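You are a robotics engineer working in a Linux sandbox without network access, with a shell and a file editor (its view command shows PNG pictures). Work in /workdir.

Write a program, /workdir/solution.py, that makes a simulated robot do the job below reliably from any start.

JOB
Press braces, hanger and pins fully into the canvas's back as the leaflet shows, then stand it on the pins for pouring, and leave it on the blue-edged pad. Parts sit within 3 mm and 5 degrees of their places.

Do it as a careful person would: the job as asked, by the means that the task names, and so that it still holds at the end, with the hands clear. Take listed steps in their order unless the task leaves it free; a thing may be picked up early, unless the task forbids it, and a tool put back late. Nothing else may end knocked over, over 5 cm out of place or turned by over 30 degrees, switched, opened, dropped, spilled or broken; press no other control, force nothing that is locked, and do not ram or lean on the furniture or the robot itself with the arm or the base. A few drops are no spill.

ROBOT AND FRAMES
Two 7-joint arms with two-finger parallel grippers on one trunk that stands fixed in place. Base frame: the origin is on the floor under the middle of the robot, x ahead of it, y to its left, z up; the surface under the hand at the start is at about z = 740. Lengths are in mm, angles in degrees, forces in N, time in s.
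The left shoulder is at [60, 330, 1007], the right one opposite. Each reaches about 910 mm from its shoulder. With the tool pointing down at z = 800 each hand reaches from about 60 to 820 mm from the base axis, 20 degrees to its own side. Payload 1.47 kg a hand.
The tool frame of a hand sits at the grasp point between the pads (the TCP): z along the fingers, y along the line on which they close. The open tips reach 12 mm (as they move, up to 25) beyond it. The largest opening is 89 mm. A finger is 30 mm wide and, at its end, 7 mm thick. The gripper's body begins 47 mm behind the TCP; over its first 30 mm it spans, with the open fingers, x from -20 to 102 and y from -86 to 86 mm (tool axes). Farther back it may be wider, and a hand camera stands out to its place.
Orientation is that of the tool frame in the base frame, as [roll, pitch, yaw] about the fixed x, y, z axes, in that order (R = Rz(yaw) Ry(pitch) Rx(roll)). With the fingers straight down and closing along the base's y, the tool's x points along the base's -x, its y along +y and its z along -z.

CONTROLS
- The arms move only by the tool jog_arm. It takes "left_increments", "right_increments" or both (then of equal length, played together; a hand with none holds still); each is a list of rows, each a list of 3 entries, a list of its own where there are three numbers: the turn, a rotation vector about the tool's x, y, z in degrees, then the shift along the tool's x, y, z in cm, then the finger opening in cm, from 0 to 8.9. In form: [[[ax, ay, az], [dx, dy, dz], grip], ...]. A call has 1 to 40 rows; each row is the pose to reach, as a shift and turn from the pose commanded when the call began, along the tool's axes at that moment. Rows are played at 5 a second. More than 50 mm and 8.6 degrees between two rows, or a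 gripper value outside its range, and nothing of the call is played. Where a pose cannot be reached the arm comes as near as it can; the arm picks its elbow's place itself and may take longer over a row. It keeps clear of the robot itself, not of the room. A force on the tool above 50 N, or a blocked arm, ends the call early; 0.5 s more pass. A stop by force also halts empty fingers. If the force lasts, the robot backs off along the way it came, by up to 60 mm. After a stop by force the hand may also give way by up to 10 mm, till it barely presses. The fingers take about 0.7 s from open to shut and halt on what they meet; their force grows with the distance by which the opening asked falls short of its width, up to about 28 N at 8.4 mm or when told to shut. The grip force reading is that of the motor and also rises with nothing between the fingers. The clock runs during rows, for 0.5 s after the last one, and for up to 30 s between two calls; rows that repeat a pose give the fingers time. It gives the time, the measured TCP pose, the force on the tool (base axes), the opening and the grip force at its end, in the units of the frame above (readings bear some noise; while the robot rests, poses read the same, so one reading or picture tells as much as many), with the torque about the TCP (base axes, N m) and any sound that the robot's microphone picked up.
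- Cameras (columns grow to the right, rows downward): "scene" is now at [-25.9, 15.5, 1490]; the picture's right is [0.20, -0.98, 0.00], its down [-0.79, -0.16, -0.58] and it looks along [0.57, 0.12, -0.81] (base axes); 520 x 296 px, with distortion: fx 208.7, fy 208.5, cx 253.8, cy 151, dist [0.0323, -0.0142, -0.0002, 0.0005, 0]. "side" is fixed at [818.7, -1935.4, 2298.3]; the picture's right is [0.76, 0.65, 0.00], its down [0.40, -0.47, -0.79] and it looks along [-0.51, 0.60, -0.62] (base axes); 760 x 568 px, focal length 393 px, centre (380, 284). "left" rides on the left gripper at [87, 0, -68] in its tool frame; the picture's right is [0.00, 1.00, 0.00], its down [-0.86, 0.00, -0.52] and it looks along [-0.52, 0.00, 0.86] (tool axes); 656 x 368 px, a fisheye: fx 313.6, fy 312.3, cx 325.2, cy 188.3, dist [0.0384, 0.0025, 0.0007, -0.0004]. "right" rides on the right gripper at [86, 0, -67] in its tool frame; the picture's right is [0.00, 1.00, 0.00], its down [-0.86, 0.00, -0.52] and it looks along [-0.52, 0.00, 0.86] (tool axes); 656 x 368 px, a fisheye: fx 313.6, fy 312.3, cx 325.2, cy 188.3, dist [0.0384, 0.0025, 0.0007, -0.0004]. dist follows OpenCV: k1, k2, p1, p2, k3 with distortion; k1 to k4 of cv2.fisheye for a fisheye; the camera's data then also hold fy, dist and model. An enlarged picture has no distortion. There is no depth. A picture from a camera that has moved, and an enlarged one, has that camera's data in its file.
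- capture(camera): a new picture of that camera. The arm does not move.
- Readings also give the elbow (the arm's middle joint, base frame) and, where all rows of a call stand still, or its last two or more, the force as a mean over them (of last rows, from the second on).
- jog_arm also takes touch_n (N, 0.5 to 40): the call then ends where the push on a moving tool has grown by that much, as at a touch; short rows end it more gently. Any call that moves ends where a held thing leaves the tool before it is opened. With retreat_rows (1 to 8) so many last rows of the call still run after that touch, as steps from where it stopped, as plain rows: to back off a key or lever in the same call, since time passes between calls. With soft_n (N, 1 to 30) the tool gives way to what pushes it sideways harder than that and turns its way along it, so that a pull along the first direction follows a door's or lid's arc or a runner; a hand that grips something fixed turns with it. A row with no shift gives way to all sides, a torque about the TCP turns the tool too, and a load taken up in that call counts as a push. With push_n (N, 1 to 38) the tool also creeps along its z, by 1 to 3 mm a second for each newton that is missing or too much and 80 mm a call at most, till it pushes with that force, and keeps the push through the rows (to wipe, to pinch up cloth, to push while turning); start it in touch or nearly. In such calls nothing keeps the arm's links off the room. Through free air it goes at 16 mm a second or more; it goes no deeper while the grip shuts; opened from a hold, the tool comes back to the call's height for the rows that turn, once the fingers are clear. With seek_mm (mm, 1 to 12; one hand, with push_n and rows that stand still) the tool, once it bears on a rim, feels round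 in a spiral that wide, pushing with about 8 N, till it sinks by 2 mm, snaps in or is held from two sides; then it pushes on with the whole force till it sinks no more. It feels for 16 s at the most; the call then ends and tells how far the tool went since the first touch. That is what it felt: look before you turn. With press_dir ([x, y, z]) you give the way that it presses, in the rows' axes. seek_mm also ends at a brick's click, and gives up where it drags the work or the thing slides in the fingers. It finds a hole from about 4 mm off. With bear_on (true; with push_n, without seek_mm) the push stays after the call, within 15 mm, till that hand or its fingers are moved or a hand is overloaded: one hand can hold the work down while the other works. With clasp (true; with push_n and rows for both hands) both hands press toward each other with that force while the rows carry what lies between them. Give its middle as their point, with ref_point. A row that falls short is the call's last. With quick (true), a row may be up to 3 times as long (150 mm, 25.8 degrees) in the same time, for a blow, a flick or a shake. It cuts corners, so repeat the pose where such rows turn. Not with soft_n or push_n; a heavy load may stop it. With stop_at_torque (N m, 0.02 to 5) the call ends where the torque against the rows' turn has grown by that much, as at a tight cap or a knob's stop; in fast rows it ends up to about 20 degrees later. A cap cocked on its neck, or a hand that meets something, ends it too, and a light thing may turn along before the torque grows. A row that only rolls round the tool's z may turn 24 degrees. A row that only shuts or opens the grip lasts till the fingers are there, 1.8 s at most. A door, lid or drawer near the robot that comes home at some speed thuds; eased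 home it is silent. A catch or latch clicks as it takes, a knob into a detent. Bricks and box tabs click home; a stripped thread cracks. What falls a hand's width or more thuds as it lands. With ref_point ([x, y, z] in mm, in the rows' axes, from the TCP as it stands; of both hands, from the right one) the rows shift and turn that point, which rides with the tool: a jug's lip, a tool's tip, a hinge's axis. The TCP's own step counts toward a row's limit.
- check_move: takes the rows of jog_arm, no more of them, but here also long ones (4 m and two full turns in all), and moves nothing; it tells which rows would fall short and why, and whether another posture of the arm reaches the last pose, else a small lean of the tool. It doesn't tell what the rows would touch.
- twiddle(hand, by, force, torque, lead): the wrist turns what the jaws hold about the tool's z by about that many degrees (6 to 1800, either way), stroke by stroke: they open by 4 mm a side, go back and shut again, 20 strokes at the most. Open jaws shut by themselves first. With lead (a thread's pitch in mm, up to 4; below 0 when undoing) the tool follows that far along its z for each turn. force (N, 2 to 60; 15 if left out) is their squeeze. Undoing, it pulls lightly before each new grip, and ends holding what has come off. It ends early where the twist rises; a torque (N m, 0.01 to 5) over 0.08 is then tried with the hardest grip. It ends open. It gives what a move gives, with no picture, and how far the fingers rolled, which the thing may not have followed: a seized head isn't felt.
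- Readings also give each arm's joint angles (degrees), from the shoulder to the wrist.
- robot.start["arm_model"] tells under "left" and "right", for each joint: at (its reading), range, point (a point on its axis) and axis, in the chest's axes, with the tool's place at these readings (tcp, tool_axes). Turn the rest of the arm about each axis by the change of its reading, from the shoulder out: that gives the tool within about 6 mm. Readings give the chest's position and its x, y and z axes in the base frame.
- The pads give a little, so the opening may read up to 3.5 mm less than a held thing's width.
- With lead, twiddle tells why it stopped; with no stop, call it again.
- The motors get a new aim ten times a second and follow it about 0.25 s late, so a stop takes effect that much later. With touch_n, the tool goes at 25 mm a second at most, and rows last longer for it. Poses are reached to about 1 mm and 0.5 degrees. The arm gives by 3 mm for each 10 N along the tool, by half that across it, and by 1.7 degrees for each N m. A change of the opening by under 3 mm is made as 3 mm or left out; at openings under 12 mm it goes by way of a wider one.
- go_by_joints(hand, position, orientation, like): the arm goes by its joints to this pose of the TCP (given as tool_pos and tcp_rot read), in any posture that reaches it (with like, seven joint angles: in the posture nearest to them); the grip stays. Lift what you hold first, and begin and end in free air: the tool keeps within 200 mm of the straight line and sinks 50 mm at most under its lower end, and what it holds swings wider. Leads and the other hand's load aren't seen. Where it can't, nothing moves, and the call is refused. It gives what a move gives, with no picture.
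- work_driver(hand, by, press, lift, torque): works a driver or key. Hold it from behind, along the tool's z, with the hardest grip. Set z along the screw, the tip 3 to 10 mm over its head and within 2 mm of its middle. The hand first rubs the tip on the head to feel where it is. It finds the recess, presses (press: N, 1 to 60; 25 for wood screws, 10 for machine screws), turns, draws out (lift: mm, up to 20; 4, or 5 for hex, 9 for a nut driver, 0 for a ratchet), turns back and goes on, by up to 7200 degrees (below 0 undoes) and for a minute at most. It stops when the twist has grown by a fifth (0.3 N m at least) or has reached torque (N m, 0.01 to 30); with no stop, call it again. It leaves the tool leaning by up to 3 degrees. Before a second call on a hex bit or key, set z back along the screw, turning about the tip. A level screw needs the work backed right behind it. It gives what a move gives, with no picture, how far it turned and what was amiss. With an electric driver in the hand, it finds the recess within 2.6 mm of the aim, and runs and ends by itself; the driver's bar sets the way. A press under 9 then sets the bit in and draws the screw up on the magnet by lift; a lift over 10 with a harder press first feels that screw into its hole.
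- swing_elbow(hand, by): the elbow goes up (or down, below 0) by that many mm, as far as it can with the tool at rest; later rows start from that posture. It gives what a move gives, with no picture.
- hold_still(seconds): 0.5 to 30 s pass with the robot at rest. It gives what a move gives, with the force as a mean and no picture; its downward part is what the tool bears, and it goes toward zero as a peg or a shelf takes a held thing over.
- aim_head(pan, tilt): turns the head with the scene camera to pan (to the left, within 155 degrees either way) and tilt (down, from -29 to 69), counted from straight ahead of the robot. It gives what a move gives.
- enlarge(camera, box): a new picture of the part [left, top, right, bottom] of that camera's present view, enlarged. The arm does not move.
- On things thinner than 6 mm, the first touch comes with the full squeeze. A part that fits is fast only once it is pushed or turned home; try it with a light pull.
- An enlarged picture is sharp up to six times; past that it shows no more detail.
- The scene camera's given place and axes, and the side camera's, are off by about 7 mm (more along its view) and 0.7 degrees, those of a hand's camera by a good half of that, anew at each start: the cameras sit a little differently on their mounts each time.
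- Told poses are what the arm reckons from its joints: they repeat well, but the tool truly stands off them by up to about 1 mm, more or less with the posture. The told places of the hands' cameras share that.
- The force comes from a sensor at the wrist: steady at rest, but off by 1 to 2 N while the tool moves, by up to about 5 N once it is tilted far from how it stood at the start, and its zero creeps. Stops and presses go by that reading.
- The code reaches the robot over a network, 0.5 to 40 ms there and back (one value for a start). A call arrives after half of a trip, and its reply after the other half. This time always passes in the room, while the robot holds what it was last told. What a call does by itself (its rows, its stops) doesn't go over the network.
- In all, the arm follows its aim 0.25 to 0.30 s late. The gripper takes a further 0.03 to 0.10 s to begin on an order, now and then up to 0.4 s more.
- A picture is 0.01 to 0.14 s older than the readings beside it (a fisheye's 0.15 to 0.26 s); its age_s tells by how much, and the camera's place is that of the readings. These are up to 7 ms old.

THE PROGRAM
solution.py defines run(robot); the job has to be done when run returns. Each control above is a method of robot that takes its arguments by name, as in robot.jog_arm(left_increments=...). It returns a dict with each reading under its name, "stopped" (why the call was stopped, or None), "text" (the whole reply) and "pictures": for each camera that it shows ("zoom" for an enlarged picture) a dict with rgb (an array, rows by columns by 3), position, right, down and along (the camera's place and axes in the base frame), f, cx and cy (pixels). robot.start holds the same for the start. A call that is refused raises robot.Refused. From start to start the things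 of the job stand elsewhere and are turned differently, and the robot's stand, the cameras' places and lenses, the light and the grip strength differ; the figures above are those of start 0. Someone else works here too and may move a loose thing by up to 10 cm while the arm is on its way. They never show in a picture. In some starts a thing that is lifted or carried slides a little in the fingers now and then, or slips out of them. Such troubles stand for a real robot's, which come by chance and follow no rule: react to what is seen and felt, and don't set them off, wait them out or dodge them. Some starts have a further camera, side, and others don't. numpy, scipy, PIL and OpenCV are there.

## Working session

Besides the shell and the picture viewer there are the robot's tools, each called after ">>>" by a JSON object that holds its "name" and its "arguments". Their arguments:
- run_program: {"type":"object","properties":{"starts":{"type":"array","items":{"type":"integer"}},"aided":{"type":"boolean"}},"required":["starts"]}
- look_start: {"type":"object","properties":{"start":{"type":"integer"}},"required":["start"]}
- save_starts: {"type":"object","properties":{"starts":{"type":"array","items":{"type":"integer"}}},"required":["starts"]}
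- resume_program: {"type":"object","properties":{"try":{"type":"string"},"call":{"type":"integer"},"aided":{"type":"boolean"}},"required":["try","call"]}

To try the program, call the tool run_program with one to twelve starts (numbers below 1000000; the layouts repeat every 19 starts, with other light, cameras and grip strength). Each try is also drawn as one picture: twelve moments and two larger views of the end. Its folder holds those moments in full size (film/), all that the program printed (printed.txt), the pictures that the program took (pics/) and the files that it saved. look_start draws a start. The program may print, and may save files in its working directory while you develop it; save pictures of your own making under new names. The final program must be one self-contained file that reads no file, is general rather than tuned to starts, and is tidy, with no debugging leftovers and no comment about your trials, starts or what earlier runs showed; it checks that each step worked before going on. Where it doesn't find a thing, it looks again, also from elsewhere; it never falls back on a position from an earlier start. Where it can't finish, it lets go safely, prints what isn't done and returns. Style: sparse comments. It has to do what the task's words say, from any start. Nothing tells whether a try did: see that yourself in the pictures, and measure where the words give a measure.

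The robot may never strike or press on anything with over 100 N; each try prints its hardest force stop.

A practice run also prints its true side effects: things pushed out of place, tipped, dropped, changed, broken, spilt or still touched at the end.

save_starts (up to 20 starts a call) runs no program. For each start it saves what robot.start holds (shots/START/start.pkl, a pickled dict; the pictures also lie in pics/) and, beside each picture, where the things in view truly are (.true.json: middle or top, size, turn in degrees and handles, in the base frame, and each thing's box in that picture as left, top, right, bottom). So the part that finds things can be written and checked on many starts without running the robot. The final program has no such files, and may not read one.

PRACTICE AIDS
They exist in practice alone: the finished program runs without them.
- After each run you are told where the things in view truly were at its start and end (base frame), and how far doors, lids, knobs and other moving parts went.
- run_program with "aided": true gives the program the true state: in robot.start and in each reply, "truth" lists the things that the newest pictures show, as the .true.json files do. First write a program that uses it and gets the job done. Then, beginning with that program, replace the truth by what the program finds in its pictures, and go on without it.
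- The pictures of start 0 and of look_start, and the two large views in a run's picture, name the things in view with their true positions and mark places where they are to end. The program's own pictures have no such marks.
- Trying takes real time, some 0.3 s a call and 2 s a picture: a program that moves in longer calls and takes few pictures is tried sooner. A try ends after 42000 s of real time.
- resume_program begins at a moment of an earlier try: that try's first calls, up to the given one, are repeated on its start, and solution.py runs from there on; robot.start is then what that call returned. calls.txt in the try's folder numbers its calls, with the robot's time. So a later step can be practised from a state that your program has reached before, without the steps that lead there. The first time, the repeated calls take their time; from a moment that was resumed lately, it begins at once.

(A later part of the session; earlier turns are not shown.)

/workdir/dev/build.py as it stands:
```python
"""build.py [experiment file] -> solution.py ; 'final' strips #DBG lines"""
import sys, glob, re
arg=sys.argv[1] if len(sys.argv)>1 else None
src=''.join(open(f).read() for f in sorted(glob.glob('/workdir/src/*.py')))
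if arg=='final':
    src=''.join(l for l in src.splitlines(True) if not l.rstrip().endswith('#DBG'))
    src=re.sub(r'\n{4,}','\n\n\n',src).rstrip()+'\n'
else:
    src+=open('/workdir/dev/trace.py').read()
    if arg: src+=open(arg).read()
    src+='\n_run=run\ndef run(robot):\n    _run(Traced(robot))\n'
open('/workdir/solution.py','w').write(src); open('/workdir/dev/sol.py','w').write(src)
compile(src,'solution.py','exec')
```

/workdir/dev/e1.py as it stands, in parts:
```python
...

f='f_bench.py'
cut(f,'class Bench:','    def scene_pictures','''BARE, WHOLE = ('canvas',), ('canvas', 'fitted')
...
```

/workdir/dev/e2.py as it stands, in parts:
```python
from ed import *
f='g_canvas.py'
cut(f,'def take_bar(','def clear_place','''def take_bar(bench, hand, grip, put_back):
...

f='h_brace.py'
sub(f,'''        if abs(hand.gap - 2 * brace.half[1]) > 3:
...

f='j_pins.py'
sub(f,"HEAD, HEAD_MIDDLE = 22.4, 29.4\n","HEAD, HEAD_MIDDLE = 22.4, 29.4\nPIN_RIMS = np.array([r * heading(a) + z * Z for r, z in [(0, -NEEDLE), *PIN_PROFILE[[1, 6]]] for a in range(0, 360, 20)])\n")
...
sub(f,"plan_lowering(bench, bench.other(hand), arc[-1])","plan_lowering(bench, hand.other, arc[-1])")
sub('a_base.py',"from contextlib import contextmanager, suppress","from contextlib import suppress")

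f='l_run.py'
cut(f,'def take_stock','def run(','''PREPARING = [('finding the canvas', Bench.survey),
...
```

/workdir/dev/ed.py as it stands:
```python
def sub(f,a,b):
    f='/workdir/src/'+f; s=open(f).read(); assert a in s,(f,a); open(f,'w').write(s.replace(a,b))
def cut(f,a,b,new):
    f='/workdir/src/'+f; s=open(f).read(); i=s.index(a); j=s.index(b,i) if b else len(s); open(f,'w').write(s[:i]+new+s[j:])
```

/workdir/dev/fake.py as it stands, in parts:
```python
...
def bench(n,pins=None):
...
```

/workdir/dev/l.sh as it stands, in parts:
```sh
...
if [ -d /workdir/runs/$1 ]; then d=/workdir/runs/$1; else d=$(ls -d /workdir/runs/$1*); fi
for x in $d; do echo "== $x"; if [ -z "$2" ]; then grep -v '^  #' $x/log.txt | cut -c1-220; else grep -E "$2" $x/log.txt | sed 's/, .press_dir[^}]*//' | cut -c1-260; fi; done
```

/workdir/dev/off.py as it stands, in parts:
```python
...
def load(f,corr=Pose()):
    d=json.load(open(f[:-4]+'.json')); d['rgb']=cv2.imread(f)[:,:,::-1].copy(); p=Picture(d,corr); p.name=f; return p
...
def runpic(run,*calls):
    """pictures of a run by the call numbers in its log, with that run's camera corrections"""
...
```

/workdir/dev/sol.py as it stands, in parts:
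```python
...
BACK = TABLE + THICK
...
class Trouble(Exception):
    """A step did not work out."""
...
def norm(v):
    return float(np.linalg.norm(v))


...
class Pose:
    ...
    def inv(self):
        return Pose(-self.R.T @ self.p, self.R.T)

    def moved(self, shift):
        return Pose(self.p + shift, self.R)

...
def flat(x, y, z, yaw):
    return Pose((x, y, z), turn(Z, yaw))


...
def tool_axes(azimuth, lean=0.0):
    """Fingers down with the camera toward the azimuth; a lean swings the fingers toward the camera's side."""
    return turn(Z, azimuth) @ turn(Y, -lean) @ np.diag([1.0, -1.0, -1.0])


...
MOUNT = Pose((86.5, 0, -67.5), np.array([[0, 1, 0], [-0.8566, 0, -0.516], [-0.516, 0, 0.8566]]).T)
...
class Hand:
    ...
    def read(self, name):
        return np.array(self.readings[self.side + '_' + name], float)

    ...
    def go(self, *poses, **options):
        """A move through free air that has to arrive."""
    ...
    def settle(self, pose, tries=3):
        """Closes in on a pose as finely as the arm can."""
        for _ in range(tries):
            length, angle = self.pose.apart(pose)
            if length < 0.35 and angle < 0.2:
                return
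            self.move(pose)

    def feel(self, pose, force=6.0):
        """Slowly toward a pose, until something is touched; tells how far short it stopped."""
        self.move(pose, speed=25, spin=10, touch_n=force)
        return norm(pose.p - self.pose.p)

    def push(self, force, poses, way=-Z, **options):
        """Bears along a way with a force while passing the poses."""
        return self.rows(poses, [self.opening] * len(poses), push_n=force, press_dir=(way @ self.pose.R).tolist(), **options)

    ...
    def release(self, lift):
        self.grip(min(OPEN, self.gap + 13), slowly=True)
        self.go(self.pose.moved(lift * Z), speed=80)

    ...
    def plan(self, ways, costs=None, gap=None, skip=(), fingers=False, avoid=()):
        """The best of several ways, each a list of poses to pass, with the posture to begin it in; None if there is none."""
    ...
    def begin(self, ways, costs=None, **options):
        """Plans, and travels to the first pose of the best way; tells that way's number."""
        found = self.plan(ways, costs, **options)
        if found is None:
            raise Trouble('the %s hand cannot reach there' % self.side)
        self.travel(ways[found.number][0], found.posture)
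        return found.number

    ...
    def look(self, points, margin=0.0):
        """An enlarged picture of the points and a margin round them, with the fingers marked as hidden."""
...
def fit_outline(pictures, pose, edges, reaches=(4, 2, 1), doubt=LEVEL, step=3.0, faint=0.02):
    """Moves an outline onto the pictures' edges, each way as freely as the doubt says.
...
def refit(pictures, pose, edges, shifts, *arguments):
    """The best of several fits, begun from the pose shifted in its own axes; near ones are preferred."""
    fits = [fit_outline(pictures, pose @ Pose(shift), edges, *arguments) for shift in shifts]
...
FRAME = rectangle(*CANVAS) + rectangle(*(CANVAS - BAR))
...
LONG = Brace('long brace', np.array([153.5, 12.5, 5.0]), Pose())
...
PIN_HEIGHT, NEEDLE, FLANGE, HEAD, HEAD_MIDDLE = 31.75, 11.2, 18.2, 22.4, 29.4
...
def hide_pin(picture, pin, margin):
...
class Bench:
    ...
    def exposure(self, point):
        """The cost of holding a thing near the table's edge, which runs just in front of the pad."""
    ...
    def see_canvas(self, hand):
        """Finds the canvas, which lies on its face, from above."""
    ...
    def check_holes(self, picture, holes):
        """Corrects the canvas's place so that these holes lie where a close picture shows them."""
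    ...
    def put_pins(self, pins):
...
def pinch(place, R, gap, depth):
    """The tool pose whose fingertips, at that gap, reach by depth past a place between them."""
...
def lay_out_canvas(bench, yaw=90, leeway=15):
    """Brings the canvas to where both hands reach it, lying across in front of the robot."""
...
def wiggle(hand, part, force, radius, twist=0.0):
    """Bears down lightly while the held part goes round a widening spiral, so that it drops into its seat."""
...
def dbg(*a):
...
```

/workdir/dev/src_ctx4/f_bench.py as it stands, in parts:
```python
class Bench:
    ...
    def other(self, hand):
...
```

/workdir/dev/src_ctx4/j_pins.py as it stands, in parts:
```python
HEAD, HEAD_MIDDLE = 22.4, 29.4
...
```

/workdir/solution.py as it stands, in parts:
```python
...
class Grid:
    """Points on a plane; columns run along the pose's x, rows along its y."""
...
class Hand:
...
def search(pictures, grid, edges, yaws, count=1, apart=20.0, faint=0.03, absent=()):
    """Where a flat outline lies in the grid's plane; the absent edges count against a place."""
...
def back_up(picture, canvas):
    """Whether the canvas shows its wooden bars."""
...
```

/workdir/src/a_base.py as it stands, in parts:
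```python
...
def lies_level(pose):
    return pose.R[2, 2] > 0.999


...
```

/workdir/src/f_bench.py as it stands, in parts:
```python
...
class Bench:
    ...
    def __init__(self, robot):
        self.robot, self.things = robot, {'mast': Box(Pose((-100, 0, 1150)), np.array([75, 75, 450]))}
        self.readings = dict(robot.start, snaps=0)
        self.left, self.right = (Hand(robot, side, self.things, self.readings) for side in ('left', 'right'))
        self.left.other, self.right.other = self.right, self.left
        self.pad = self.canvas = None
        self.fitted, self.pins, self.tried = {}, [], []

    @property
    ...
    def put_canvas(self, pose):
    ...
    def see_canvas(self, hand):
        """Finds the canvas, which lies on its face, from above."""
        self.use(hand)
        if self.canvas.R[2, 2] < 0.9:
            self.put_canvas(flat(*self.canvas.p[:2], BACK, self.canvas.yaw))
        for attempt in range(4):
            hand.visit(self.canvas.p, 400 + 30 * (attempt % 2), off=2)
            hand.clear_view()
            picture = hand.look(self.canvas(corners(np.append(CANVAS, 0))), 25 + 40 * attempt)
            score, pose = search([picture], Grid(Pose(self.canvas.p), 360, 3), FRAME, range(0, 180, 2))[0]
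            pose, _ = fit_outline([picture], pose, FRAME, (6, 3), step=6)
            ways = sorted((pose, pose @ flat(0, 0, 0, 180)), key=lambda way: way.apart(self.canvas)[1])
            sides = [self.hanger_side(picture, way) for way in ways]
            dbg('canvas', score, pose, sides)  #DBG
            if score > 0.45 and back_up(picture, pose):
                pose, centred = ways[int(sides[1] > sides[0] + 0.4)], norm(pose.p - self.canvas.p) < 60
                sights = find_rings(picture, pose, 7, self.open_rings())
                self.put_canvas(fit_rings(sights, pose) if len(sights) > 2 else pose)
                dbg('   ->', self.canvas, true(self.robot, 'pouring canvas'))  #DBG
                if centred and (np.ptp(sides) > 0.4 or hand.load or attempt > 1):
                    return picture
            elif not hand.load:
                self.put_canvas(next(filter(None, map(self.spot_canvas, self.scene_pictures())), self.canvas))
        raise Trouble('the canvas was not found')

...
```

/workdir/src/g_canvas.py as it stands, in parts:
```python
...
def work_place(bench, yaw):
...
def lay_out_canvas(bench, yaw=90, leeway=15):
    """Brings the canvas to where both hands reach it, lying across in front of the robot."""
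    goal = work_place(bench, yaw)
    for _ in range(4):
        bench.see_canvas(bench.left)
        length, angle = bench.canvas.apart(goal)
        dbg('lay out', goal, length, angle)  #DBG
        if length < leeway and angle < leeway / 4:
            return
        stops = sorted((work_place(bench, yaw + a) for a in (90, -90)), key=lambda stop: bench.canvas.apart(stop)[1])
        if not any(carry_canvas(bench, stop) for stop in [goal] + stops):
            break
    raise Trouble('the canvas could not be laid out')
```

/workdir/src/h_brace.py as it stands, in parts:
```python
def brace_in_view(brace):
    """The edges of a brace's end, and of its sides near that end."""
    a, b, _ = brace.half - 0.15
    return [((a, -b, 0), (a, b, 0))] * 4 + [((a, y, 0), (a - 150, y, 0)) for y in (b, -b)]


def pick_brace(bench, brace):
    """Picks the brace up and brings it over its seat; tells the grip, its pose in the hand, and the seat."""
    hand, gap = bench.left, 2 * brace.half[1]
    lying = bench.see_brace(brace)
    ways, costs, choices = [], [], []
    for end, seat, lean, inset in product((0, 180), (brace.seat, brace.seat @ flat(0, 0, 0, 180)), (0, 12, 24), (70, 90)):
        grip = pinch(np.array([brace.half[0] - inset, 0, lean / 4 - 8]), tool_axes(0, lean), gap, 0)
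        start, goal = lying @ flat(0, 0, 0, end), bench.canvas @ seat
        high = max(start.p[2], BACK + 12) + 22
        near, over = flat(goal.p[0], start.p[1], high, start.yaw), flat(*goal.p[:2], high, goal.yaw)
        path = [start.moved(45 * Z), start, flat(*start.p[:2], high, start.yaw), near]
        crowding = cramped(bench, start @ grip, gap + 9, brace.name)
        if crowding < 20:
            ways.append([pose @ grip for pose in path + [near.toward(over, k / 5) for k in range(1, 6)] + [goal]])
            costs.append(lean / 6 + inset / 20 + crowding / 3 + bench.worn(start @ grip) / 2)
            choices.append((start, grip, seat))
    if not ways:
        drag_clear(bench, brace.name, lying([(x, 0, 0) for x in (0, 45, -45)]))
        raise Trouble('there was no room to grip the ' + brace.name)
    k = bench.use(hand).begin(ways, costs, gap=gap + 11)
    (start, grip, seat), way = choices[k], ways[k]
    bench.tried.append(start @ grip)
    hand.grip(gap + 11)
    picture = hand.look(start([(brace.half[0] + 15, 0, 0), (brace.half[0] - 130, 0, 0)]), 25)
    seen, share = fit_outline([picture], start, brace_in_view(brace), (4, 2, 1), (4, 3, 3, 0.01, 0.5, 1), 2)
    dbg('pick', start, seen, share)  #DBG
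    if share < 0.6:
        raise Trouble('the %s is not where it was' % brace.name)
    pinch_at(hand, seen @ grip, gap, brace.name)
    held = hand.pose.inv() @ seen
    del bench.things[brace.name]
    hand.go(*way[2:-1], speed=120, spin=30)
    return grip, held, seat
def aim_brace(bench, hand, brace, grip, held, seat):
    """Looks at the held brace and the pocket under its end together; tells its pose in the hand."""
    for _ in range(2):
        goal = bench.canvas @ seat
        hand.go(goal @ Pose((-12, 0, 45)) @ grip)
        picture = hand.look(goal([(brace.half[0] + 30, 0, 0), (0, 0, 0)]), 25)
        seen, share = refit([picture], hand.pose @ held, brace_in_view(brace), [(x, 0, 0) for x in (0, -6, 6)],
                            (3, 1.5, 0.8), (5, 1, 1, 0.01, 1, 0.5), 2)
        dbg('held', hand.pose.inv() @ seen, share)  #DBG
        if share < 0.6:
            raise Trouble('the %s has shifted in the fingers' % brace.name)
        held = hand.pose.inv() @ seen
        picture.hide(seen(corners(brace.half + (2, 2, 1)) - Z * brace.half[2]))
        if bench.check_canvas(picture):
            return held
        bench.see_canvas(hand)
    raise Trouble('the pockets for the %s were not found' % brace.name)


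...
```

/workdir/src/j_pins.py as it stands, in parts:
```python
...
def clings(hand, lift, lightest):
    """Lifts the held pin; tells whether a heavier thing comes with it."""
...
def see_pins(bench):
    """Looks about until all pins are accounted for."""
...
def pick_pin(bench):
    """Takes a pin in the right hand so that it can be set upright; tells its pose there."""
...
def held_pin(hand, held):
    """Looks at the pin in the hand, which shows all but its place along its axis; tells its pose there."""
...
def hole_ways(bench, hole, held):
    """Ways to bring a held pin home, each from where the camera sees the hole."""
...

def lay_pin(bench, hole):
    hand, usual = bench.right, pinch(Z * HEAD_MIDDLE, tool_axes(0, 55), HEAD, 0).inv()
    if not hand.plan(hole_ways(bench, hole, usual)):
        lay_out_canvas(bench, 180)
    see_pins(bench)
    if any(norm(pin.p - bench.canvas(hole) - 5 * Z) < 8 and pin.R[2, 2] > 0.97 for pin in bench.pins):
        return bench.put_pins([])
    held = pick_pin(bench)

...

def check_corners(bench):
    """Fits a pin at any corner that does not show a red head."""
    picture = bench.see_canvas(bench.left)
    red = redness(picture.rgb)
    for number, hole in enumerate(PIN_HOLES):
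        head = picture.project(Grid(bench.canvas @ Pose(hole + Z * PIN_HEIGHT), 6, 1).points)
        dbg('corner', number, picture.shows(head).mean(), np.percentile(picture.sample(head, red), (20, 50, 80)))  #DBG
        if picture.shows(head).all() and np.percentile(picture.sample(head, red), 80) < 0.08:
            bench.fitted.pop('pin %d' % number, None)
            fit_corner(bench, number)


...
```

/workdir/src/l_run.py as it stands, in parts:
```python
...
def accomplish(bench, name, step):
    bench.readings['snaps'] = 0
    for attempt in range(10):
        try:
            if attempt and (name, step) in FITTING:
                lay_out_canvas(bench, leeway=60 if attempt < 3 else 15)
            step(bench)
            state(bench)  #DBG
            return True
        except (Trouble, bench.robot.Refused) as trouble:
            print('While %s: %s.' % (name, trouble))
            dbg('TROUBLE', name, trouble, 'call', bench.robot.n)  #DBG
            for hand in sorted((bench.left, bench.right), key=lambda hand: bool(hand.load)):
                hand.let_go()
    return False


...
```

```bash
cd /workdir; grep -v '^  #' runs/045_start30/log.txt | awk '/STATE.* 13 clock/{f=1} f' | grep -vE '^(back up|turning)' | sed 's/np.float64//g' | cut -c1-170 | head -36; echo; grep -B4 -A3 'left the tool' runs/045_start30/log.txt | cut -c1-230 | head -12; echo == 40;  grep -v '^  #' runs/045_start40/log.txt | awk '/STATE.* 13 clock/{f=1} f' | grep -vE '^(back up|turning)' | sed 's/np.float64//g' | cut -c1-170 | head -22; grep -h '^corner' runs/045_start4[0-3]/log.txt | head -8
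```

```text
STATE 855 13 clock 1216.80
pin [ 548.37 -273.05  750.16] -27.56 87.74 0.89
take pin [ 548.37 -273.05  750.16] [ 551.1  -273.82  751.95] (3.1063187762753, 1.9894060876421982) 0.77 width 22.40 <[ 561.5 -283.2  771.5] [-170.5   32.4  -22.1]> 741.71
lifted 1.20
held pin <[-15.1   0.   36. ] [180. -55.   0.]> <[-15.2  -0.3  35.9] [179.7 -55.2   0. ]> 0.99 22.80
held pin <[-15.2  -0.3  35.9] [179.7 -55.2   0. ]> <[-15.7  -0.5  35.2] [179.9 -55.3   0. ]> 0.99 22.80
check canvas <[490.   84.3 758. ] [-0.   0.  90.7]> 0.98 [0.98 0.98]
holes [array([ 0.16, -0.01,  0.01])]
lay 6.92 [-0.8  1.  -1.2] <[ 5.9  0.1 -3.7] [ 0.1 -0.2  0.1]>
held pin <[-12.1  -0.5  32.8] [179.9 -55.3   0. ]> <[-12.9  -0.7  32.3] [-180.   -54.2   -0. ]> 0.95 22.80
held pin <[-12.9  -0.7  32.3] [-180.   -54.2   -0. ]> <[-11.7  -1.6  34.6] [-178.6  -51.2    0.3]> 0.93 22.40
check canvas <[489.6  84.5 758. ] [-0.   0.  90.6]> 0.06 [0.06 0.07]
canvas 0.48 <[447.6  24.  758. ] [ 0.   0.  88.8]> [0.0, 0.30502337887828657]
   -> <[447.6  24.  758. ] [ 0.   0.  88.8]> [{'centre': [447.0, 24.0, 759.0], 'yaw': 88.0, 'tilt': 3}]
canvas 0.53 <[445.6  24.2 758. ] [-0. -0. 88.]> [0.8363787333917718, 0.11755587013145091]
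   -> <[445.6  24.2 758. ] [-0. -0. 88.]> [{'centre': [447.0, 24.0, 759.0], 'yaw': 88.0, 'tilt': 3}]
held pin <[-11.7  -1.6  34.6] [-178.6  -51.2    0.3]> <[-12.   -1.8  35.5] [-178.7  -50.8    1.3]> 0.97 22.40
held pin <[-12.   -1.8  35.5] [-178.7  -50.8    1.3]> <[-12.6  -1.8  36. ] [-179.7  -50.8    2.4]> 0.99 22.40
check canvas <[446.5  24.  758. ] [-0.   0.  88.4]> 0.67 [0.61 0.72]
holes [array([ 0.17,  0.32, -0.  ])]
lay 13.21 [-1.1  0.7  1.5] <[10.6  0.6 -7.9] [-0.1  0.1 -0.1]>
held pin <[-14.1  -1.8  37.2] [-179.7  -50.8    2.4]> <[-9.  -1.4 42.2] [-178.9  -31.3    1.8]> 0.94 22.40
held pin <[-9.  -1.4 42.2] [-178.9  -31.3    1.8]> <[-9.1 -1.3 42.2] [-178.9  -31.3    1.8]> 0.95 22.40
check canvas <[446.9  23.8 758. ] [-0.   0.  88.6]> 0.75 [0.74 0.78]
holes [array([-0.04, -0.13,  0.  ])]
TROUBLE fitting the fourth pin the pin slipped in the fingers call 954
canvas 0.64 <[447.6  17.2 758. ] [ 0.  -0.  89.5]> [0.3194158568519587, 0.2908731034343131]
   -> <[447.6  17.2 758. ] [ 0.  -0.  89.5]> [{'centre': [447.0, 24.0, 759.0], 'yaw': 88.0, 'tilt': 3}]
canvas 0.65 <[447.3  17.  758. ] [-0.   0.  89.3]> [0.2934087337084546, 0.34190047092943615]
   -> <[447.3  17.  758. ] [-0.   0.  89.3]> [{'centre': [447.0, 24.0, 759.0], 'yaw': 88.0, 'tilt': 3}]
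canvas 0.62 <[447.2  16.8 758. ] [-0.   0.  89.4]> [0.28269866040866626, 0.2962530561535332]
   -> <[447.2  16.8 758. ] [-0.   0.  89.4]> [{'centre': [447.0, 24.0, 759.0], 'yaw': 88.0, 'tilt': 3}]
lay out <[493.3  88.4 758. ] [ 0.   0.  89.9]> 85.13 0.44
check canvas <[446.1  16.9 758. ] [-0.   0.  90.1]> 0.31 [0.35 0.25]
TROUBLE fitting the fourth pin the canvas is not where it was call 975
canvas 0.63 <[447.3  19.6 758. ] [-0.  -0.  89.6]> [0.26692802138084115, 0.3717869203276986]

  #952 pic {'camera': 'right', 'box': [255, 180, 396, 321]}
held pin <[-9.  -1.4 42.2] [-178.9  -31.3    1.8]> <[-9.1 -1.3 42.2] [-178.9  -31.3    1.8]> 0.95 22.40
check canvas <[446.9  23.8 758. ] [-0.   0.  88.6]> 0.75 [0.74 0.78]
holes [array([-0.04, -0.13,  0.  ])]
  #953 1322s jog r [560.9, 169.4, 834.1] [177.8, -31.3, 47.4] F [-1.3, 1.0, 0.7] g 0.00 q [42, 39, 3, 98, -10, 12, 6]  stopped in row 7 (right hand): the held thing left the tool; the commanded pose is now the measured one 
TROUBLE fitting the fourth pin the pin slipped in the fingers call 954
  #955 1326s jog r [541.7, 151.2, 875.8] [177.8, -31.3, 47.4] F [-1.6, 0.9, 0.2] g 0.00 q [41, 30, 4, 105, -10, 14, 6]   
  #956 1327s go_ r [567.8, -296.2, 979.1] [176.0, -16.0, 5.6] F [-1.5, 0.4, -0.2] g 0.00 q [10, -4, -5, 124, -6, 44, 4]   
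== 40
STATE 710 13 clock 935.80
pin [ 529.34 -387.39  749.36] -168.52 85.65 0.92
take pin [ 529.34 -387.39  749.36] [ 527.87 -387.74  751.35] (2.3367311013157077, 0.8557144194185726) 0.94 width 22.40 <[ 515.5 -390.2  769. ] [ 180.    20.6 -168.5]> 740
lifted 1.50
held pin <[-20.6  -0.   30.1] [180. -65.  -0.]> <[-20.6   0.5  31.1] [179.7 -66.4  -0.1]> 0.99 22.40
held pin <[-20.6   0.5  31.1] [179.7 -66.4  -0.1]> <[-20.5  -0.   31.3] [179.7 -66.   -0.1]> 0.98 22.40
check canvas <[542.9  99.8 758. ] [-0.  -0.  87.4]> 0.94 [0.98 0.91]
holes [array([ 0.2 ,  0.62, -0.01])]
lay 6.87 [-0.3 -0.5 -2.1] <[ 6.3 -0.5 -3. ] [ 0.  -0.2 -0.1]>
held pin <[-16.5  -0.   29.6] [179.7 -66.   -0.1]> <[-17.1   0.1  28.2] [179.4 -63.7  -0.1]> 0.99 22.40
held pin <[-17.1   0.1  28.2] [179.4 -63.7  -0.1]> <[-17.3   0.1  28.3] [179.6 -63.9  -0.4]> 0.99 22.40
check canvas <[546.4  97.9 758. ] [-0.  -0.  87.9]> 0.22 [0.26 0.22]
canvas 0.42 <[469.2  15.9 758. ] [-0.   0.  87.9]> [0.0, 0.3144513448089012]
canvas 0.44 <[469.3  16.2 758. ] [-0.  0. 88.]> [0.0, 0.348067292528509]
canvas 0.43 <[469.6  16.2 758. ] [-0.  0. 88.]> [0.0, 0.27235962434126854]
canvas 0.44 <[469.6  16.1 758. ] [-0.  0. 88.]> [0.0, 0.3043077758696068]
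TROUBLE fitting the fourth pin the canvas was not found call 784
canvas 0.52 <[469.1  16.9 758. ] [-0.   0.  87.9]> [0.0, 0.2938832689165209]
   -> <[469.1  16.9 758. ] [-0.   0.  87.9]> [{'centre': [469.0, 16.0, 749.0], 'yaw': 88.0, 'tilt': 0}]
canvas 0.77 <[469.2  16.8 758. ] [-0.  -0.  87.9]> [0.6806891571362618, 0.2368842871127796]
   -> <[469.2  16.8 758. ] [-0.  -0.  87.9]> [{'centre': [469.0, 16.0, 749.0], 'yaw': 88.0, 'tilt': 0}]
lay out <[504.3  20.6 758. ] [ 0. -0. 90.]> 35.24 2.16
corner 0 0.40 [0.55 0.56 0.57]
corner 1 1.00 [0.57 0.59 0.59]
corner 2 1.00 [0.58 0.59 0.6 ]
corner 3 1.00 [0.6  0.61 0.62]
corner 0 1.00 [0.36 0.45 0.51]
corner 1 1.00 [0.56 0.58 0.59]
corner 2 1.00 [0.57 0.59 0.59]
corner 3 1.00 [0.6  0.6  0.61]
```

View /workdir/runs/045_start30/film.png

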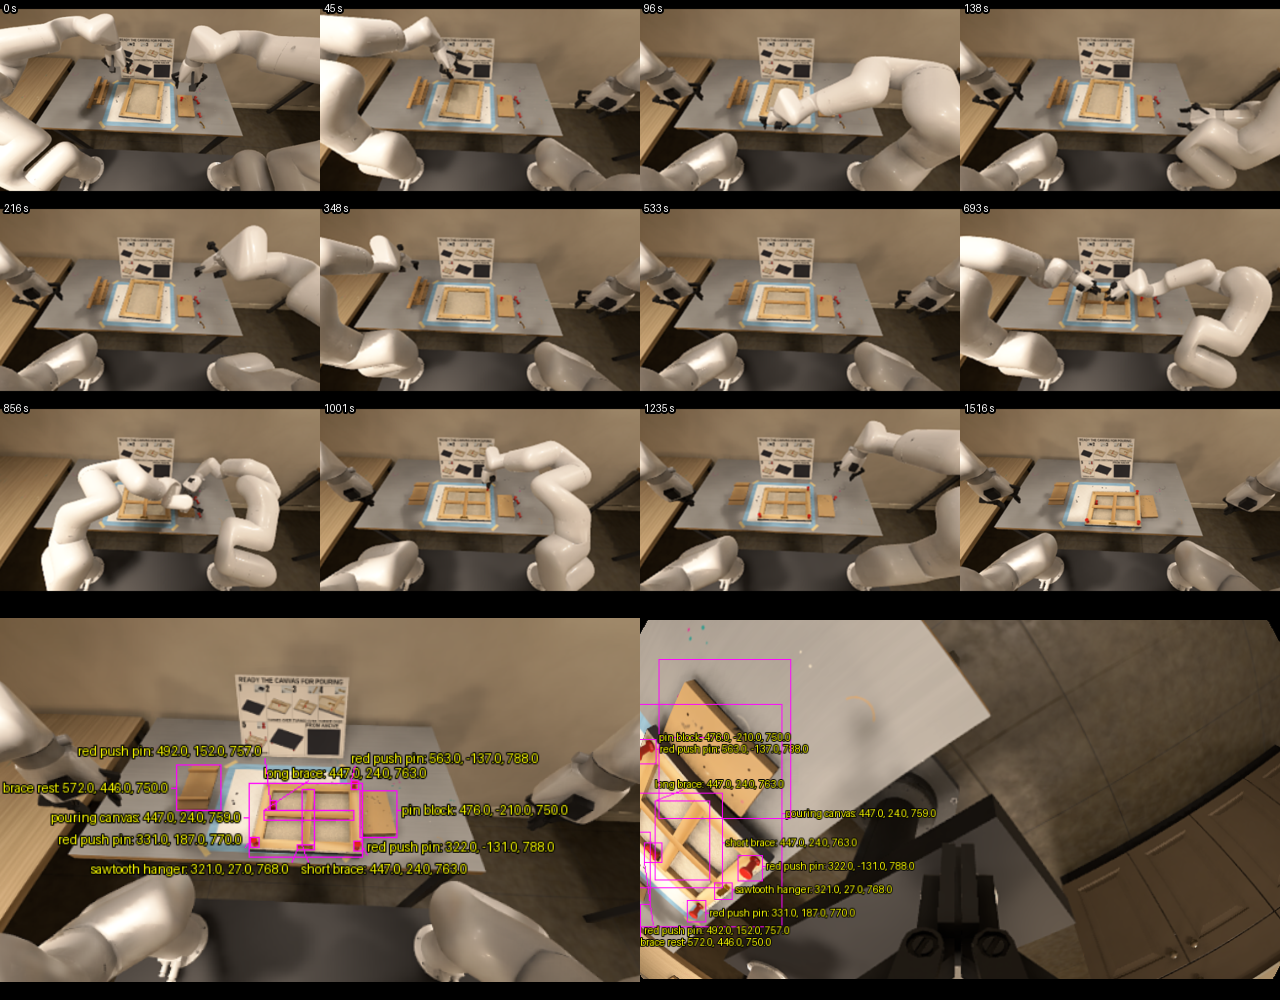

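```bash
cd /workdir; cat > /tmp/e.py <<'E'
from ed import *
cut('j_pins.py','def lay_pin(bench, hole):','def check_corners','''def stays_in(hand, unloaded):
    """Lifts the held pin off the canvas, unless its needle has taken hold; tells whether it has."""
    low = hand.pose
    if not clings(hand, 18, unloaded - 0.8):
        return False
    hand.feel(low.moved(-2 * Z), 4)
    return True


def start_pin(hand):
    for force, rows in ((8, 8), (12, 8), (1, 5)):
        hand.push(force, [hand.pose] * rows, soft_n=1)


def lay_pin(bench, hole):
    hand, usual = bench.right, pinch(Z * HEAD_MIDDLE, tool_axes(0, 55), HEAD, 0).inv()
    if not hand.plan(hole_ways(bench, hole, usual)):
        lay_out_canvas(bench, 180)
    see_pins(bench)
    if any(norm(pin.p - bench.canvas(hole) - 5 * Z) < 8 and pin.R[2, 2] > 0.97 for pin in bench.pins):
        return bench.put_pins([])
    held = pick_pin(bench)

    def height():
        return (hand.pose @ held).p[2] - BACK

    for _ in range(6):
        held = held_pin(hand, held)
        ways = hole_ways(bench, hole, held)
        hand.begin(ways, [bench.exposure(way[0].p) for way in ways])
        picture = hand.look(bench.canvas(hole), 90)
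        held = held_pin(hand, held)
        hide_pin(picture, hand.pose @ held, 1.3)
        if not bench.check_holes(picture, [hole]):
            bench.see_canvas(hand)
            continue
        goal, unloaded = flat(*bench.canvas(hole), (hand.pose @ held).yaw) @ held.inv(), hand.force[2]
        hand.go(goal.moved((NEEDLE + 25) * Z), goal.moved((NEEDLE + 9) * Z), speed=80)
        hand.settle(goal.moved((NEEDLE + 9) * Z), 2)
        hand.feel(goal.moved(-3 * Z), 3)
        touched = height()
        dbg('lay', height(), hand.force, goal.inv() @ hand.pose)  #DBG
        if 6 < touched < 13:
            if touched > 10:
                wiggle(hand, bench.canvas(hole), 2, 1.8)
                dbg('wiggled', height(), hand.force)  #DBG
            start_pin(hand)
            held = held_pin(hand, held)
            pin = hand.pose @ held
            dbg('set', pin.inv()(bench.canvas(hole)), np.degrees(np.arccos(pin.R[2, 2])))  #DBG
            if height() < touched - 2 and pin.R[2, 2] > 0.98 and norm(pin.inv()(bench.canvas(hole))[:2]) < 3:
                return hand.release(45)
        else:
            held = held @ Pose((NEEDLE - 1 - touched) * Z)
        if stays_in(hand, unloaded):
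            start_pin(hand)
            return hand.release(45)
    raise Trouble('the pin did not go into its hole')


''')
E
cd dev; ./py /tmp/e.py; cd ..; grep -hE '^(lay|pushed|set|lifted|wiggled) ' runs/045_start{28,31,38,39,41,46}/log.txt | grep -vE '^lay out' | awk '{ if($1=="set") print $0; else printf "%s %s  ",substr($1,1,3),$2}' | cut -c1-150 | head -30; awk '/STATE.* 8 clock/{f=1} f' runs/045_start38/log.txt | grep -vE '^(back up|    [0-9]|short brace)' | sed 's/, .press_dir[^}]*//; s/q \[[^]]*\]//' | cut -c1-170 | awk '/^pick/{g=1} g' | head -24
```

```text
lay 2.09  lay 1.79  lay 5.18  wig 0.09  pus 0.09  lif 1.60  lay 10.07  wig 9.47  pus 8.40  pus 5.73  pus 5.83  set [ 2.5   1.07 -5.76] 1.84
lif 1.40  lay 10.34  wig 5.74  pus 4.57  pus 2.40  pus 2.61  set [ 0.39 -1.56 -3.19] 6.02
lif 1.50  lay 9.01  pus 6.29  pus 5.92  pus 5.95  set [-0.67  0.46 -5.98] 2.07
lif 1.30  lif 1.70  lay 7.45  pus 5.51  pus 4.83  pus 4.43  set [ 0.31 -0.1  -4.43] 2.22
lay 2.52  lay 3.98  wig 0.92  lay 2.03  pus 1.86  lif 2.00  lay 8.80  pus 6.32  pus 5.52  pus 5.56  set [-0.01 -0.13 -5.4 ] 0.45
lif 1.50  lay 10.91  wig 8.97  pus 8.57  pus 7.64  pus 7.54  set [ 1.53 -1.9  -7.51] 1.26
lif 1.00  lif 1.20  lay 10.15  wig 7.95  pus 7.75  pus 6.59  pus 6.56  set [-0.58 -1.62 -6.35] 1.06
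lif 1.10  lif 0.90  lay 10.80  wig 11.26  pus 9.29  pus 7.15  pus 7.17  set [ 3.75 -1.17 -6.94] 6.25
lif -1.90  lay 8.25  wig -0.84  lay 3.70  wig 3.14  lay 1.51  lay 1.26  pus 0.06  lif 1.20  lay 10.44  wig 9.94  pus 8.57  pus 6.57  pus 6.54  set [ 0
lif 1.30  lif 1.40  lay 3.18  lay 10.36  wig 10.46  pus 9.24  pus 7.21  pus 6.91  set [ 0.78 -2.01 -6.75] 0.99
lif 0.90  lif 1.50  lay 7.86  pus 5.32  pus 5.18  pus 5.23  set [-0.05 -1.2  -5.23] 2.04
lif 1.00  lif 1.20  lay 8.20  pus 6.10  pus 5.12  pus 4.74  set [ 0.5   0.18 -4.73] 0.61
lay 7.93  wig 2.28  lay 3.80  wig 0.18  lay 1.07  pus 0.89  lif 1.00  lay 12.22  wig 12.15  pus 11.05  pus 8.68  pus 8.98  set [ 3.5  -0.94 -8.81] 2.3
lif -0.80  lif 1.10  lay 9.71  pus 8.61  pus 6.29  pus 6.28  set [ 0.52 -1.   -6.12] 0.06
lif 1.40  lay 9.15  pus 9.09  pus 8.99  pus 8.65  set [-0.32 -0.35 -8.69] 0.82
lif 0.60  lay 8.27  pus 7.26  pus 5.09  pus 5.18  set [-0.39 -0.34 -5.18] 0.97
lif 1.50  lif 1.40  lay 6.18  lif 1.50  lay 9.45  pus 8.15  pus 7.14  pus 7.13  set [ 1.09  0.25 -7.05] 1.64
lay 9.07  wig 0.72  lay 4.28  wig 0.32  lay 0.68  pus 0.49  lif 1.60  lay 10.45  wig 9.89  pus 7.12  pus 6.21  pus 6.31  set [ 3.64 -0.64 -6.15] 6.16
lif -1.10  lif 1.60  lay 7.31  pus 4.38  pus 3.95  pus 3.71  set [ 0.32 -0.01 -3.71] 0.26
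lif 1.50  lay 11.54  wig 9.67  pus 7.33  pus 6.70  pus 6.70  set [ 0.61  0.27 -6.7 ] 0.59
lif 1.20  lay 8.44  pus 4.67  pus 3.80  pus 3.81  set [ 0.36 -0.15 -3.8 ] 0.98
lay 2.30  lay 5.36  wig 2.16  lay 1.69  pus -0.12  lif 1.40  lay 9.68  pus 8.50  pus 6.43  pus 6.50  set [ 0.51  0.6  -6.5 ] 0.52
lif 1.20  lay 10.45  wig 10.66  pus 9.03  pus 7.02  pus 6.89  set [ 0.71 -1.88 -6.85] 0.34
lif 1.20  lif 1.20  lay 10.07  wig 10.20  pus 9.24  pus 6.77  pus 6.84  set [ 0.27 -1.55 -6.84] 1.03
lif 1.10  lif 1.30  lay 9.30  pus 6.59  pus 5.28  pus 5.22  set [ 0.39 -0.08 -5.22] 0.37
pick <[572.2 456.5 769.2] [ 0.  -0.1 16.8]> <[573.9 457.1 769.5] [ 0.  -0.3 16.8]> 0.93
  #276 366s jog l [617.5, 470.2, 807.0] [-179.8, -0.3, 16.9] F [0.4, 0.2, -0.1] g 35.70    
  #277 367s jog l [616.2, 469.8, 806.3] [179.8, -0.2, 16.4] F [0.3, 0.0, 0.2] g 35.70    
  #278 368s jog l [617.5, 470.3, 785.1] [-179.6, -0.2, 16.9] F [0.2, 0.1, 0.0] g 35.70  {'touch_n': 4}  
  #279 372s jog l [617.4, 470.5, 785.2] [-179.6, -0.2, 16.9] F [0.1, 0.1, 0.0] g 24.70    
  #280 376s jog l [527.8, 145.7, 809.5] [180.0, -0.2, 0.8] F [0.3, 0.2, -0.3] g 24.70    
  #281 377s jog l [516.8, 146.2, 819.8] [179.8, 0.1, 0.5] F [0.1, 0.3, -0.3] g 24.70    
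  #283 pic {'camera': 'left', 'box': [265, 0, 384, 308]}
held <[-45.1  -0.1  15.5] [179.6   0.2  -0. ]> 0.91
check canvas <[483.9 146.2 758. ] [-0.  -0.  90.6]> 0.89 [0.87 0.99]
  #284 380s jog l [530.0, 146.5, 788.7] [-179.7, 0.0, 0.4] F [0.3, 0.0, -0.6] g 24.70    
  #285 380s jog l [528.3, 146.8, 787.9] [-179.7, 0.0, 0.4] F [0.2, -0.2, -0.1] g 24.70    
  #286 381s jog l [528.7, 146.4, 789.3] [-179.3, 0.6, 0.4] F [0.1, -0.1, -0.3] g 24.70    
  #287 383s jog l [529.2, 146.4, 776.8] [-179.7, 0.5, 0.9] F [0.3, 0.2, 0.7] g 24.70  {'touch_n': 4} stopped in row 3 (left hand): the force on the tool changed by as muc
lay 3.70 [-0.02  0.07  0.01]
  #288 391s jog l [529.6, 146.7, 776.4] [-179.8, 0.3, 0.8] F [0.6, -0.4, 3.1] g 25.10  {'push_n': 5}  
wiggled 3.14 [-0.02  0.1   0.01]
  #289 393s jog l [529.7, 146.6, 776.3] [-179.8, 0.4, 0.8] F [-0.7, 0.6, 6.3] g 24.70  {'push_n': 8}  
  #290 394s jog l [528.7, 146.8, 776.6] [-179.8, 0.4, 0.7] F [0.2, -0.2, -0.1] g 24.70  {'push_n': 1}  
  #291 396s jog l [529.2, 146.9, 777.0] [-179.8, 0.3, 0.7] F [0.1, 0.0, 0.2] g 38.00    
  #292 397s jog l [529.1, 146.3, 812.0] [-179.8, 0.3, 0.7] F [0.3, 0.0, -0.1] g 38.00    
  #293 398s jog l [528.0, 145.7, 869.7] [-179.7, 0.1, 0.8] F [0.3, 0.0, -0.3] g 38.00    
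  #294 399s go_ l [496.2, 152.3, 974.6] [179.5, -14.4, -11.6] F [0.4, 0.2, -0.2] g 38.00    
  #295 401s go_ l [445.6, 162.8, 1055.5] [179.8, -29.0, -23.1] F [0.6, 0.0, 0.1] g 38.00    
```

```bash
cd /workdir; cat > /tmp/e.py <<'E'
from ed import *
cut('h_brace.py','def brace_in_view','def pick_brace','''def brace_in_view(brace, eye):
    """The edges of a brace's end, and of its sides near that end, as seen from a place in its frame."""
    a, b, _ = brace.half - 0.15
    z = -brace.half[2] if eye[0] > a else 0
    return [((a, -b, z), (a, b, z))] * 4 + [((a, y, 0), (a - 150, y, 0)) for y in (b, -b)]


''')
sub('h_brace.py','''    for end, seat, lean, inset in product((0, 180), (brace.seat, brace.seat @ flat(0, 0, 0, 180)), (0, 12, 24), (70, 90)):
''','''    seats, insets = (brace.seat, brace.seat @ flat(0, 0, 0, 180)), (81, 100 if brace is LONG else 64)
    for end, seat, lean, inset in product((0, 180), seats, (0, 12, 24), insets):
''')
sub('h_brace.py','lean / 6 + inset / 20 + crowding / 3','lean / 6 + abs(inset - insets[0]) / 12 + crowding / 3')
sub('h_brace.py','''    seen, share = fit_outline([picture], start, brace_in_view(brace), (4, 2, 1),''','''    edges = brace_in_view(brace, start.inv()(picture.camera.p))
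    seen, share = fit_outline([picture], start, edges, (4, 2, 1),''')
sub('h_brace.py','''        seen, share = refit([picture], hand.pose @ held, brace_in_view(brace), [(x, 0, 0) for x in (0, -6, 6)],
''','''        seen, share = refit([picture], hand.pose @ held, brace_in_view(brace, held.inv()(MOUNT.p)), [(x, 0, 0) for x in (0, -6, 6)],
''')
E
cd dev; ./py /tmp/e.py; cd ..; python3 dev/build.py; cat > /tmp/t.py <<'E'
from off import *
import re
sol.dbg=lambda *a:None
def views(run):
    L=open('/workdir/runs/%s/log.txt'%run).read().split('\n'); out=[]
    for i,l in enumerate(L):
        if l.startswith('canvas ') and ' pic ' in L[i-1]:
            out.append((int(L[i-1].split()[0][1:]),[float(x) for x in re.findall(r'-?\d+\.?\d*',l.split('<')[1].split('>')[0])]))
    return out
for run,sel in (('045_start30',lambda v:v[:6]+v[-34:-24]),('045_start40',lambda v:v[:2]+v[-14:]),('045_start43',lambda v:v[::3])):
    V=sel(views(run))
    for (c,x),p in zip(V,runpic(run,*[c for c,_ in V])):
        if c<60: p.camera=p.told
        pose=flat(*x[:3],x[5])
        pose,s=fit_outline([p],pose,FRAME,(6,3),step=6)
        a,b=fit_outline([p],pose,FRAME,(12,8,5,3),(20,20,15,5,5,20),6)
        print(run[-2:],c,'%.2f %.2f'%(s,b),np.round(a.p,1),'tilt %.1f'%np.degrees(np.arccos(a.R[2,2])))
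E
dev/py /tmp/t.py
```

```text
30 15 0.68 0.93 [537.7  99.4 754.8] tilt 0.5
30 62 0.88 0.91 [538.9 103.4 758.8] tilt 0.4
30 233 0.91 0.93 [538.  103.4 757.4] tilt 0.5
30 253 0.92 0.91 [492.4  88.  757.3] tilt 0.1
30 340 0.92 0.91 [491.4  87.4 757.5] tilt 0.1
30 437 0.92 0.92 [491.   87.7 757.4] tilt 0.2
30 62 0.88 0.91 [538.9 103.4 758.8] tilt 0.4
30 233 0.91 0.93 [538.  103.4 757.4] tilt 0.5
30 253 0.92 0.91 [492.4  88.  757.3] tilt 0.1
30 340 0.92 0.91 [491.4  87.4 757.5] tilt 0.1
30 437 0.92 0.92 [491.   87.7 757.4] tilt 0.2
30 922 0.64 0.76 [447.2  24.1 764.2] tilt 2.9
30 925 0.59 0.78 [446.7  22.6 768. ] tilt 2.6
30 964 0.69 0.91 [445.5  23.  767.3] tilt 2.9
30 967 0.73 0.89 [445.4  22.7 767.1] tilt 2.8
30 970 0.66 0.87 [445.4  22.8 767.3] tilt 2.7
40 14 0.91 0.91 [499.   17.2 758.1] tilt 0.1
40 57 0.59 0.93 [496.3  16.2 750. ] tilt 0.4
40 288 0.94 0.94 [502.4  21.  757.8] tilt 0.2
40 455 0.93 0.94 [502.2  21.2 757.6] tilt 0.2
40 664 0.85 0.87 [543.4 102.2 758.6] tilt 0.7
40 672 0.85 0.85 [542.7 102.8 759. ] tilt 0.8
40 775 0.84 0.87 [468.1  16.7 758. ] tilt 0.7
40 778 0.81 0.84 [468.2  16.8 758.2] tilt 0.8
40 781 0.78 0.81 [468.1  16.7 758.3] tilt 0.9
40 784 0.77 0.82 [468.2  16.8 758.3] tilt 1.0
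40 801 0.86 0.86 [468.6  17.1 757.2] tilt 0.7
40 804 0.88 0.88 [468.9  16.9 757.7] tilt 0.3
40 867 0.87 0.88 [468.6  16.3 757.5] tilt 0.3
40 958 0.87 0.88 [468.5  16.3 757.6] tilt 0.3
40 961 0.87 0.88 [468.4  16.3 757.5] tilt 0.3
40 980 0.90 0.90 [503.6  21.  758. ] tilt 0.1
43 13 0.85 0.90 [700.1 170.7 760.1] tilt 0.7
43 170 0.92 0.94 [583.9 138.  757.2] tilt 0.4
43 307 0.91 0.93 [584.3 138.  757.2] tilt 0.4
43 782 0.86 0.88 [621.8  86.8 757.4] tilt 0.4
43 826 0.88 0.89 [584.4 129.8 757.6] tilt 0.4
```

```bash
cd /workdir; cat > /tmp/e.py <<'E'
from ed import *
sub('a_base.py','return pose.R[2, 2] > 0.999','return pose.R[2, 2] > 0.9997')
sub('f_bench.py','''        if self.canvas.R[2, 2] < 0.9:
            self.put_canvas(flat(*self.canvas.p[:2], BACK, self.canvas.yaw))
        for attempt in range(4):
''','''        for attempt in range(4):
            self.put_canvas(flat(*self.canvas.p[:2], BACK, self.canvas.yaw))
''')
sub('f_bench.py','''            score, pose = search([picture], Grid(Pose(self.canvas.p), 360, 3), FRAME, range(0, 180, 2))[0]
            pose, _ = fit_outline([picture], pose, FRAME, (6, 3), step=6)
''','''            _, pose = search([picture], Grid(Pose(self.canvas.p), 360, 3), FRAME, range(0, 180, 2))[0]
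            pose, share = fit_outline([picture], pose, FRAME, (6, 3), step=6)
            askew, score = fit_outline([picture], pose, FRAME, (12, 8, 5, 3), (20, 20, 15, 5, 5, 20), 6)
            if score > share + 0.08 and not lies_level(askew):
                pose = askew
''')
sub('f_bench.py','if score > 0.45 and back_up(picture, pose):','if score > 0.65 and back_up(picture, pose):')
sub('f_bench.py','if len(sights) > 2 else pose)','if len(sights) > 2 and lies_level(pose) else pose)')
sub('f_bench.py','''        self.pad = self.canvas = None
''','''        self.pad = self.canvas = None
        self.facing = 90
''')
sub('g_canvas.py','''    """Brings the canvas to where both hands reach it, lying across in front of the robot."""
    goal = work_place(bench, yaw)
''','''    """Brings the canvas to where both hands reach it; at the usual yaw it lies across in front of the robot."""
    goal, bench.facing = work_place(bench, yaw), yaw
''')
sub('g_canvas.py','if length < leeway and angle < leeway / 4:','if length < leeway and angle < leeway / 4 and lies_level(bench.canvas):')
sub('l_run.py','lay_out_canvas(bench, leeway=60 if attempt < 3 else 15)','lay_out_canvas(bench, bench.facing, 60 if attempt < 4 else 15)')
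sub('j_pins.py','''    if not hand.plan(hole_ways(bench, hole, usual)):
        lay_out_canvas(bench, 180)
''','''    for yaw in (90, 180):
        if not hand.plan(hole_ways(bench, hole, usual)):
            lay_out_canvas(bench, yaw)
''')
E
cd dev; ./py /tmp/e.py; cd ..; cat > dev/exp_drop.py <<'E'
# dev only: lets things fall at random places, to exercise the recoveries
_call=Hand.call
_rng=np.random.default_rng(int(_time.time()*1000)%2**31)
MEAN={'pin':1500,'hanger':700,'long brace':600,'short brace':500,'canvas':900}
LEFT={'pin':3,'hanger':1,'long brace':1,'short brace':1,'canvas':2}
def _dropping(self,name,**a):
    if self.load and LEFT[self.load.name] and name in('jog_arm','go_by_joints') and not any(k in a for k in('push_n','touch_n')) and not self.other.holding:
        key=self.side+'_increments'
        L=norm(np.array(a['position'])-self.pose.p) if name!='jog_arm' else 10*np.linalg.norm(np.diff([[0,0,0]]+[r[1] for r in a[key]],axis=0),axis=1).sum()
        if _rng.random()<1-np.exp(-L/MEAN[self.load.name]):
            LEFT[self.load.name]-=1
            g=min(8.9,(self.gap+10)/10); still=lambda g:[[0,0,0],[0,0,0],g]
            if name=='jog_arm':
                rows=a[key][:_rng.integers(1,len(a[key])+1)]
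                r=self.robot.jog_arm(**{key:rows})
            else: r=self.robot.go_by_joints(**a)
            dbg('INJECTED',self.load.name,r[self.side+'_tool_pos'],r[self.side+'_tcp_rot'])
            self.robot.jog_arm(**{key:[still(g)]*3})
            return _call(self,'jog_arm',**{key:[still(0)]*5})
    return _call(self,name,**a)
Hand.call=_dropping
E
python3 dev/build.py dev/exp_drop.py; python3 -m py_compile solution.py; tail -5 solution.py
```

```text
Hand.call=_dropping

_run=run
def run(robot):
    _run(Traced(robot))
```

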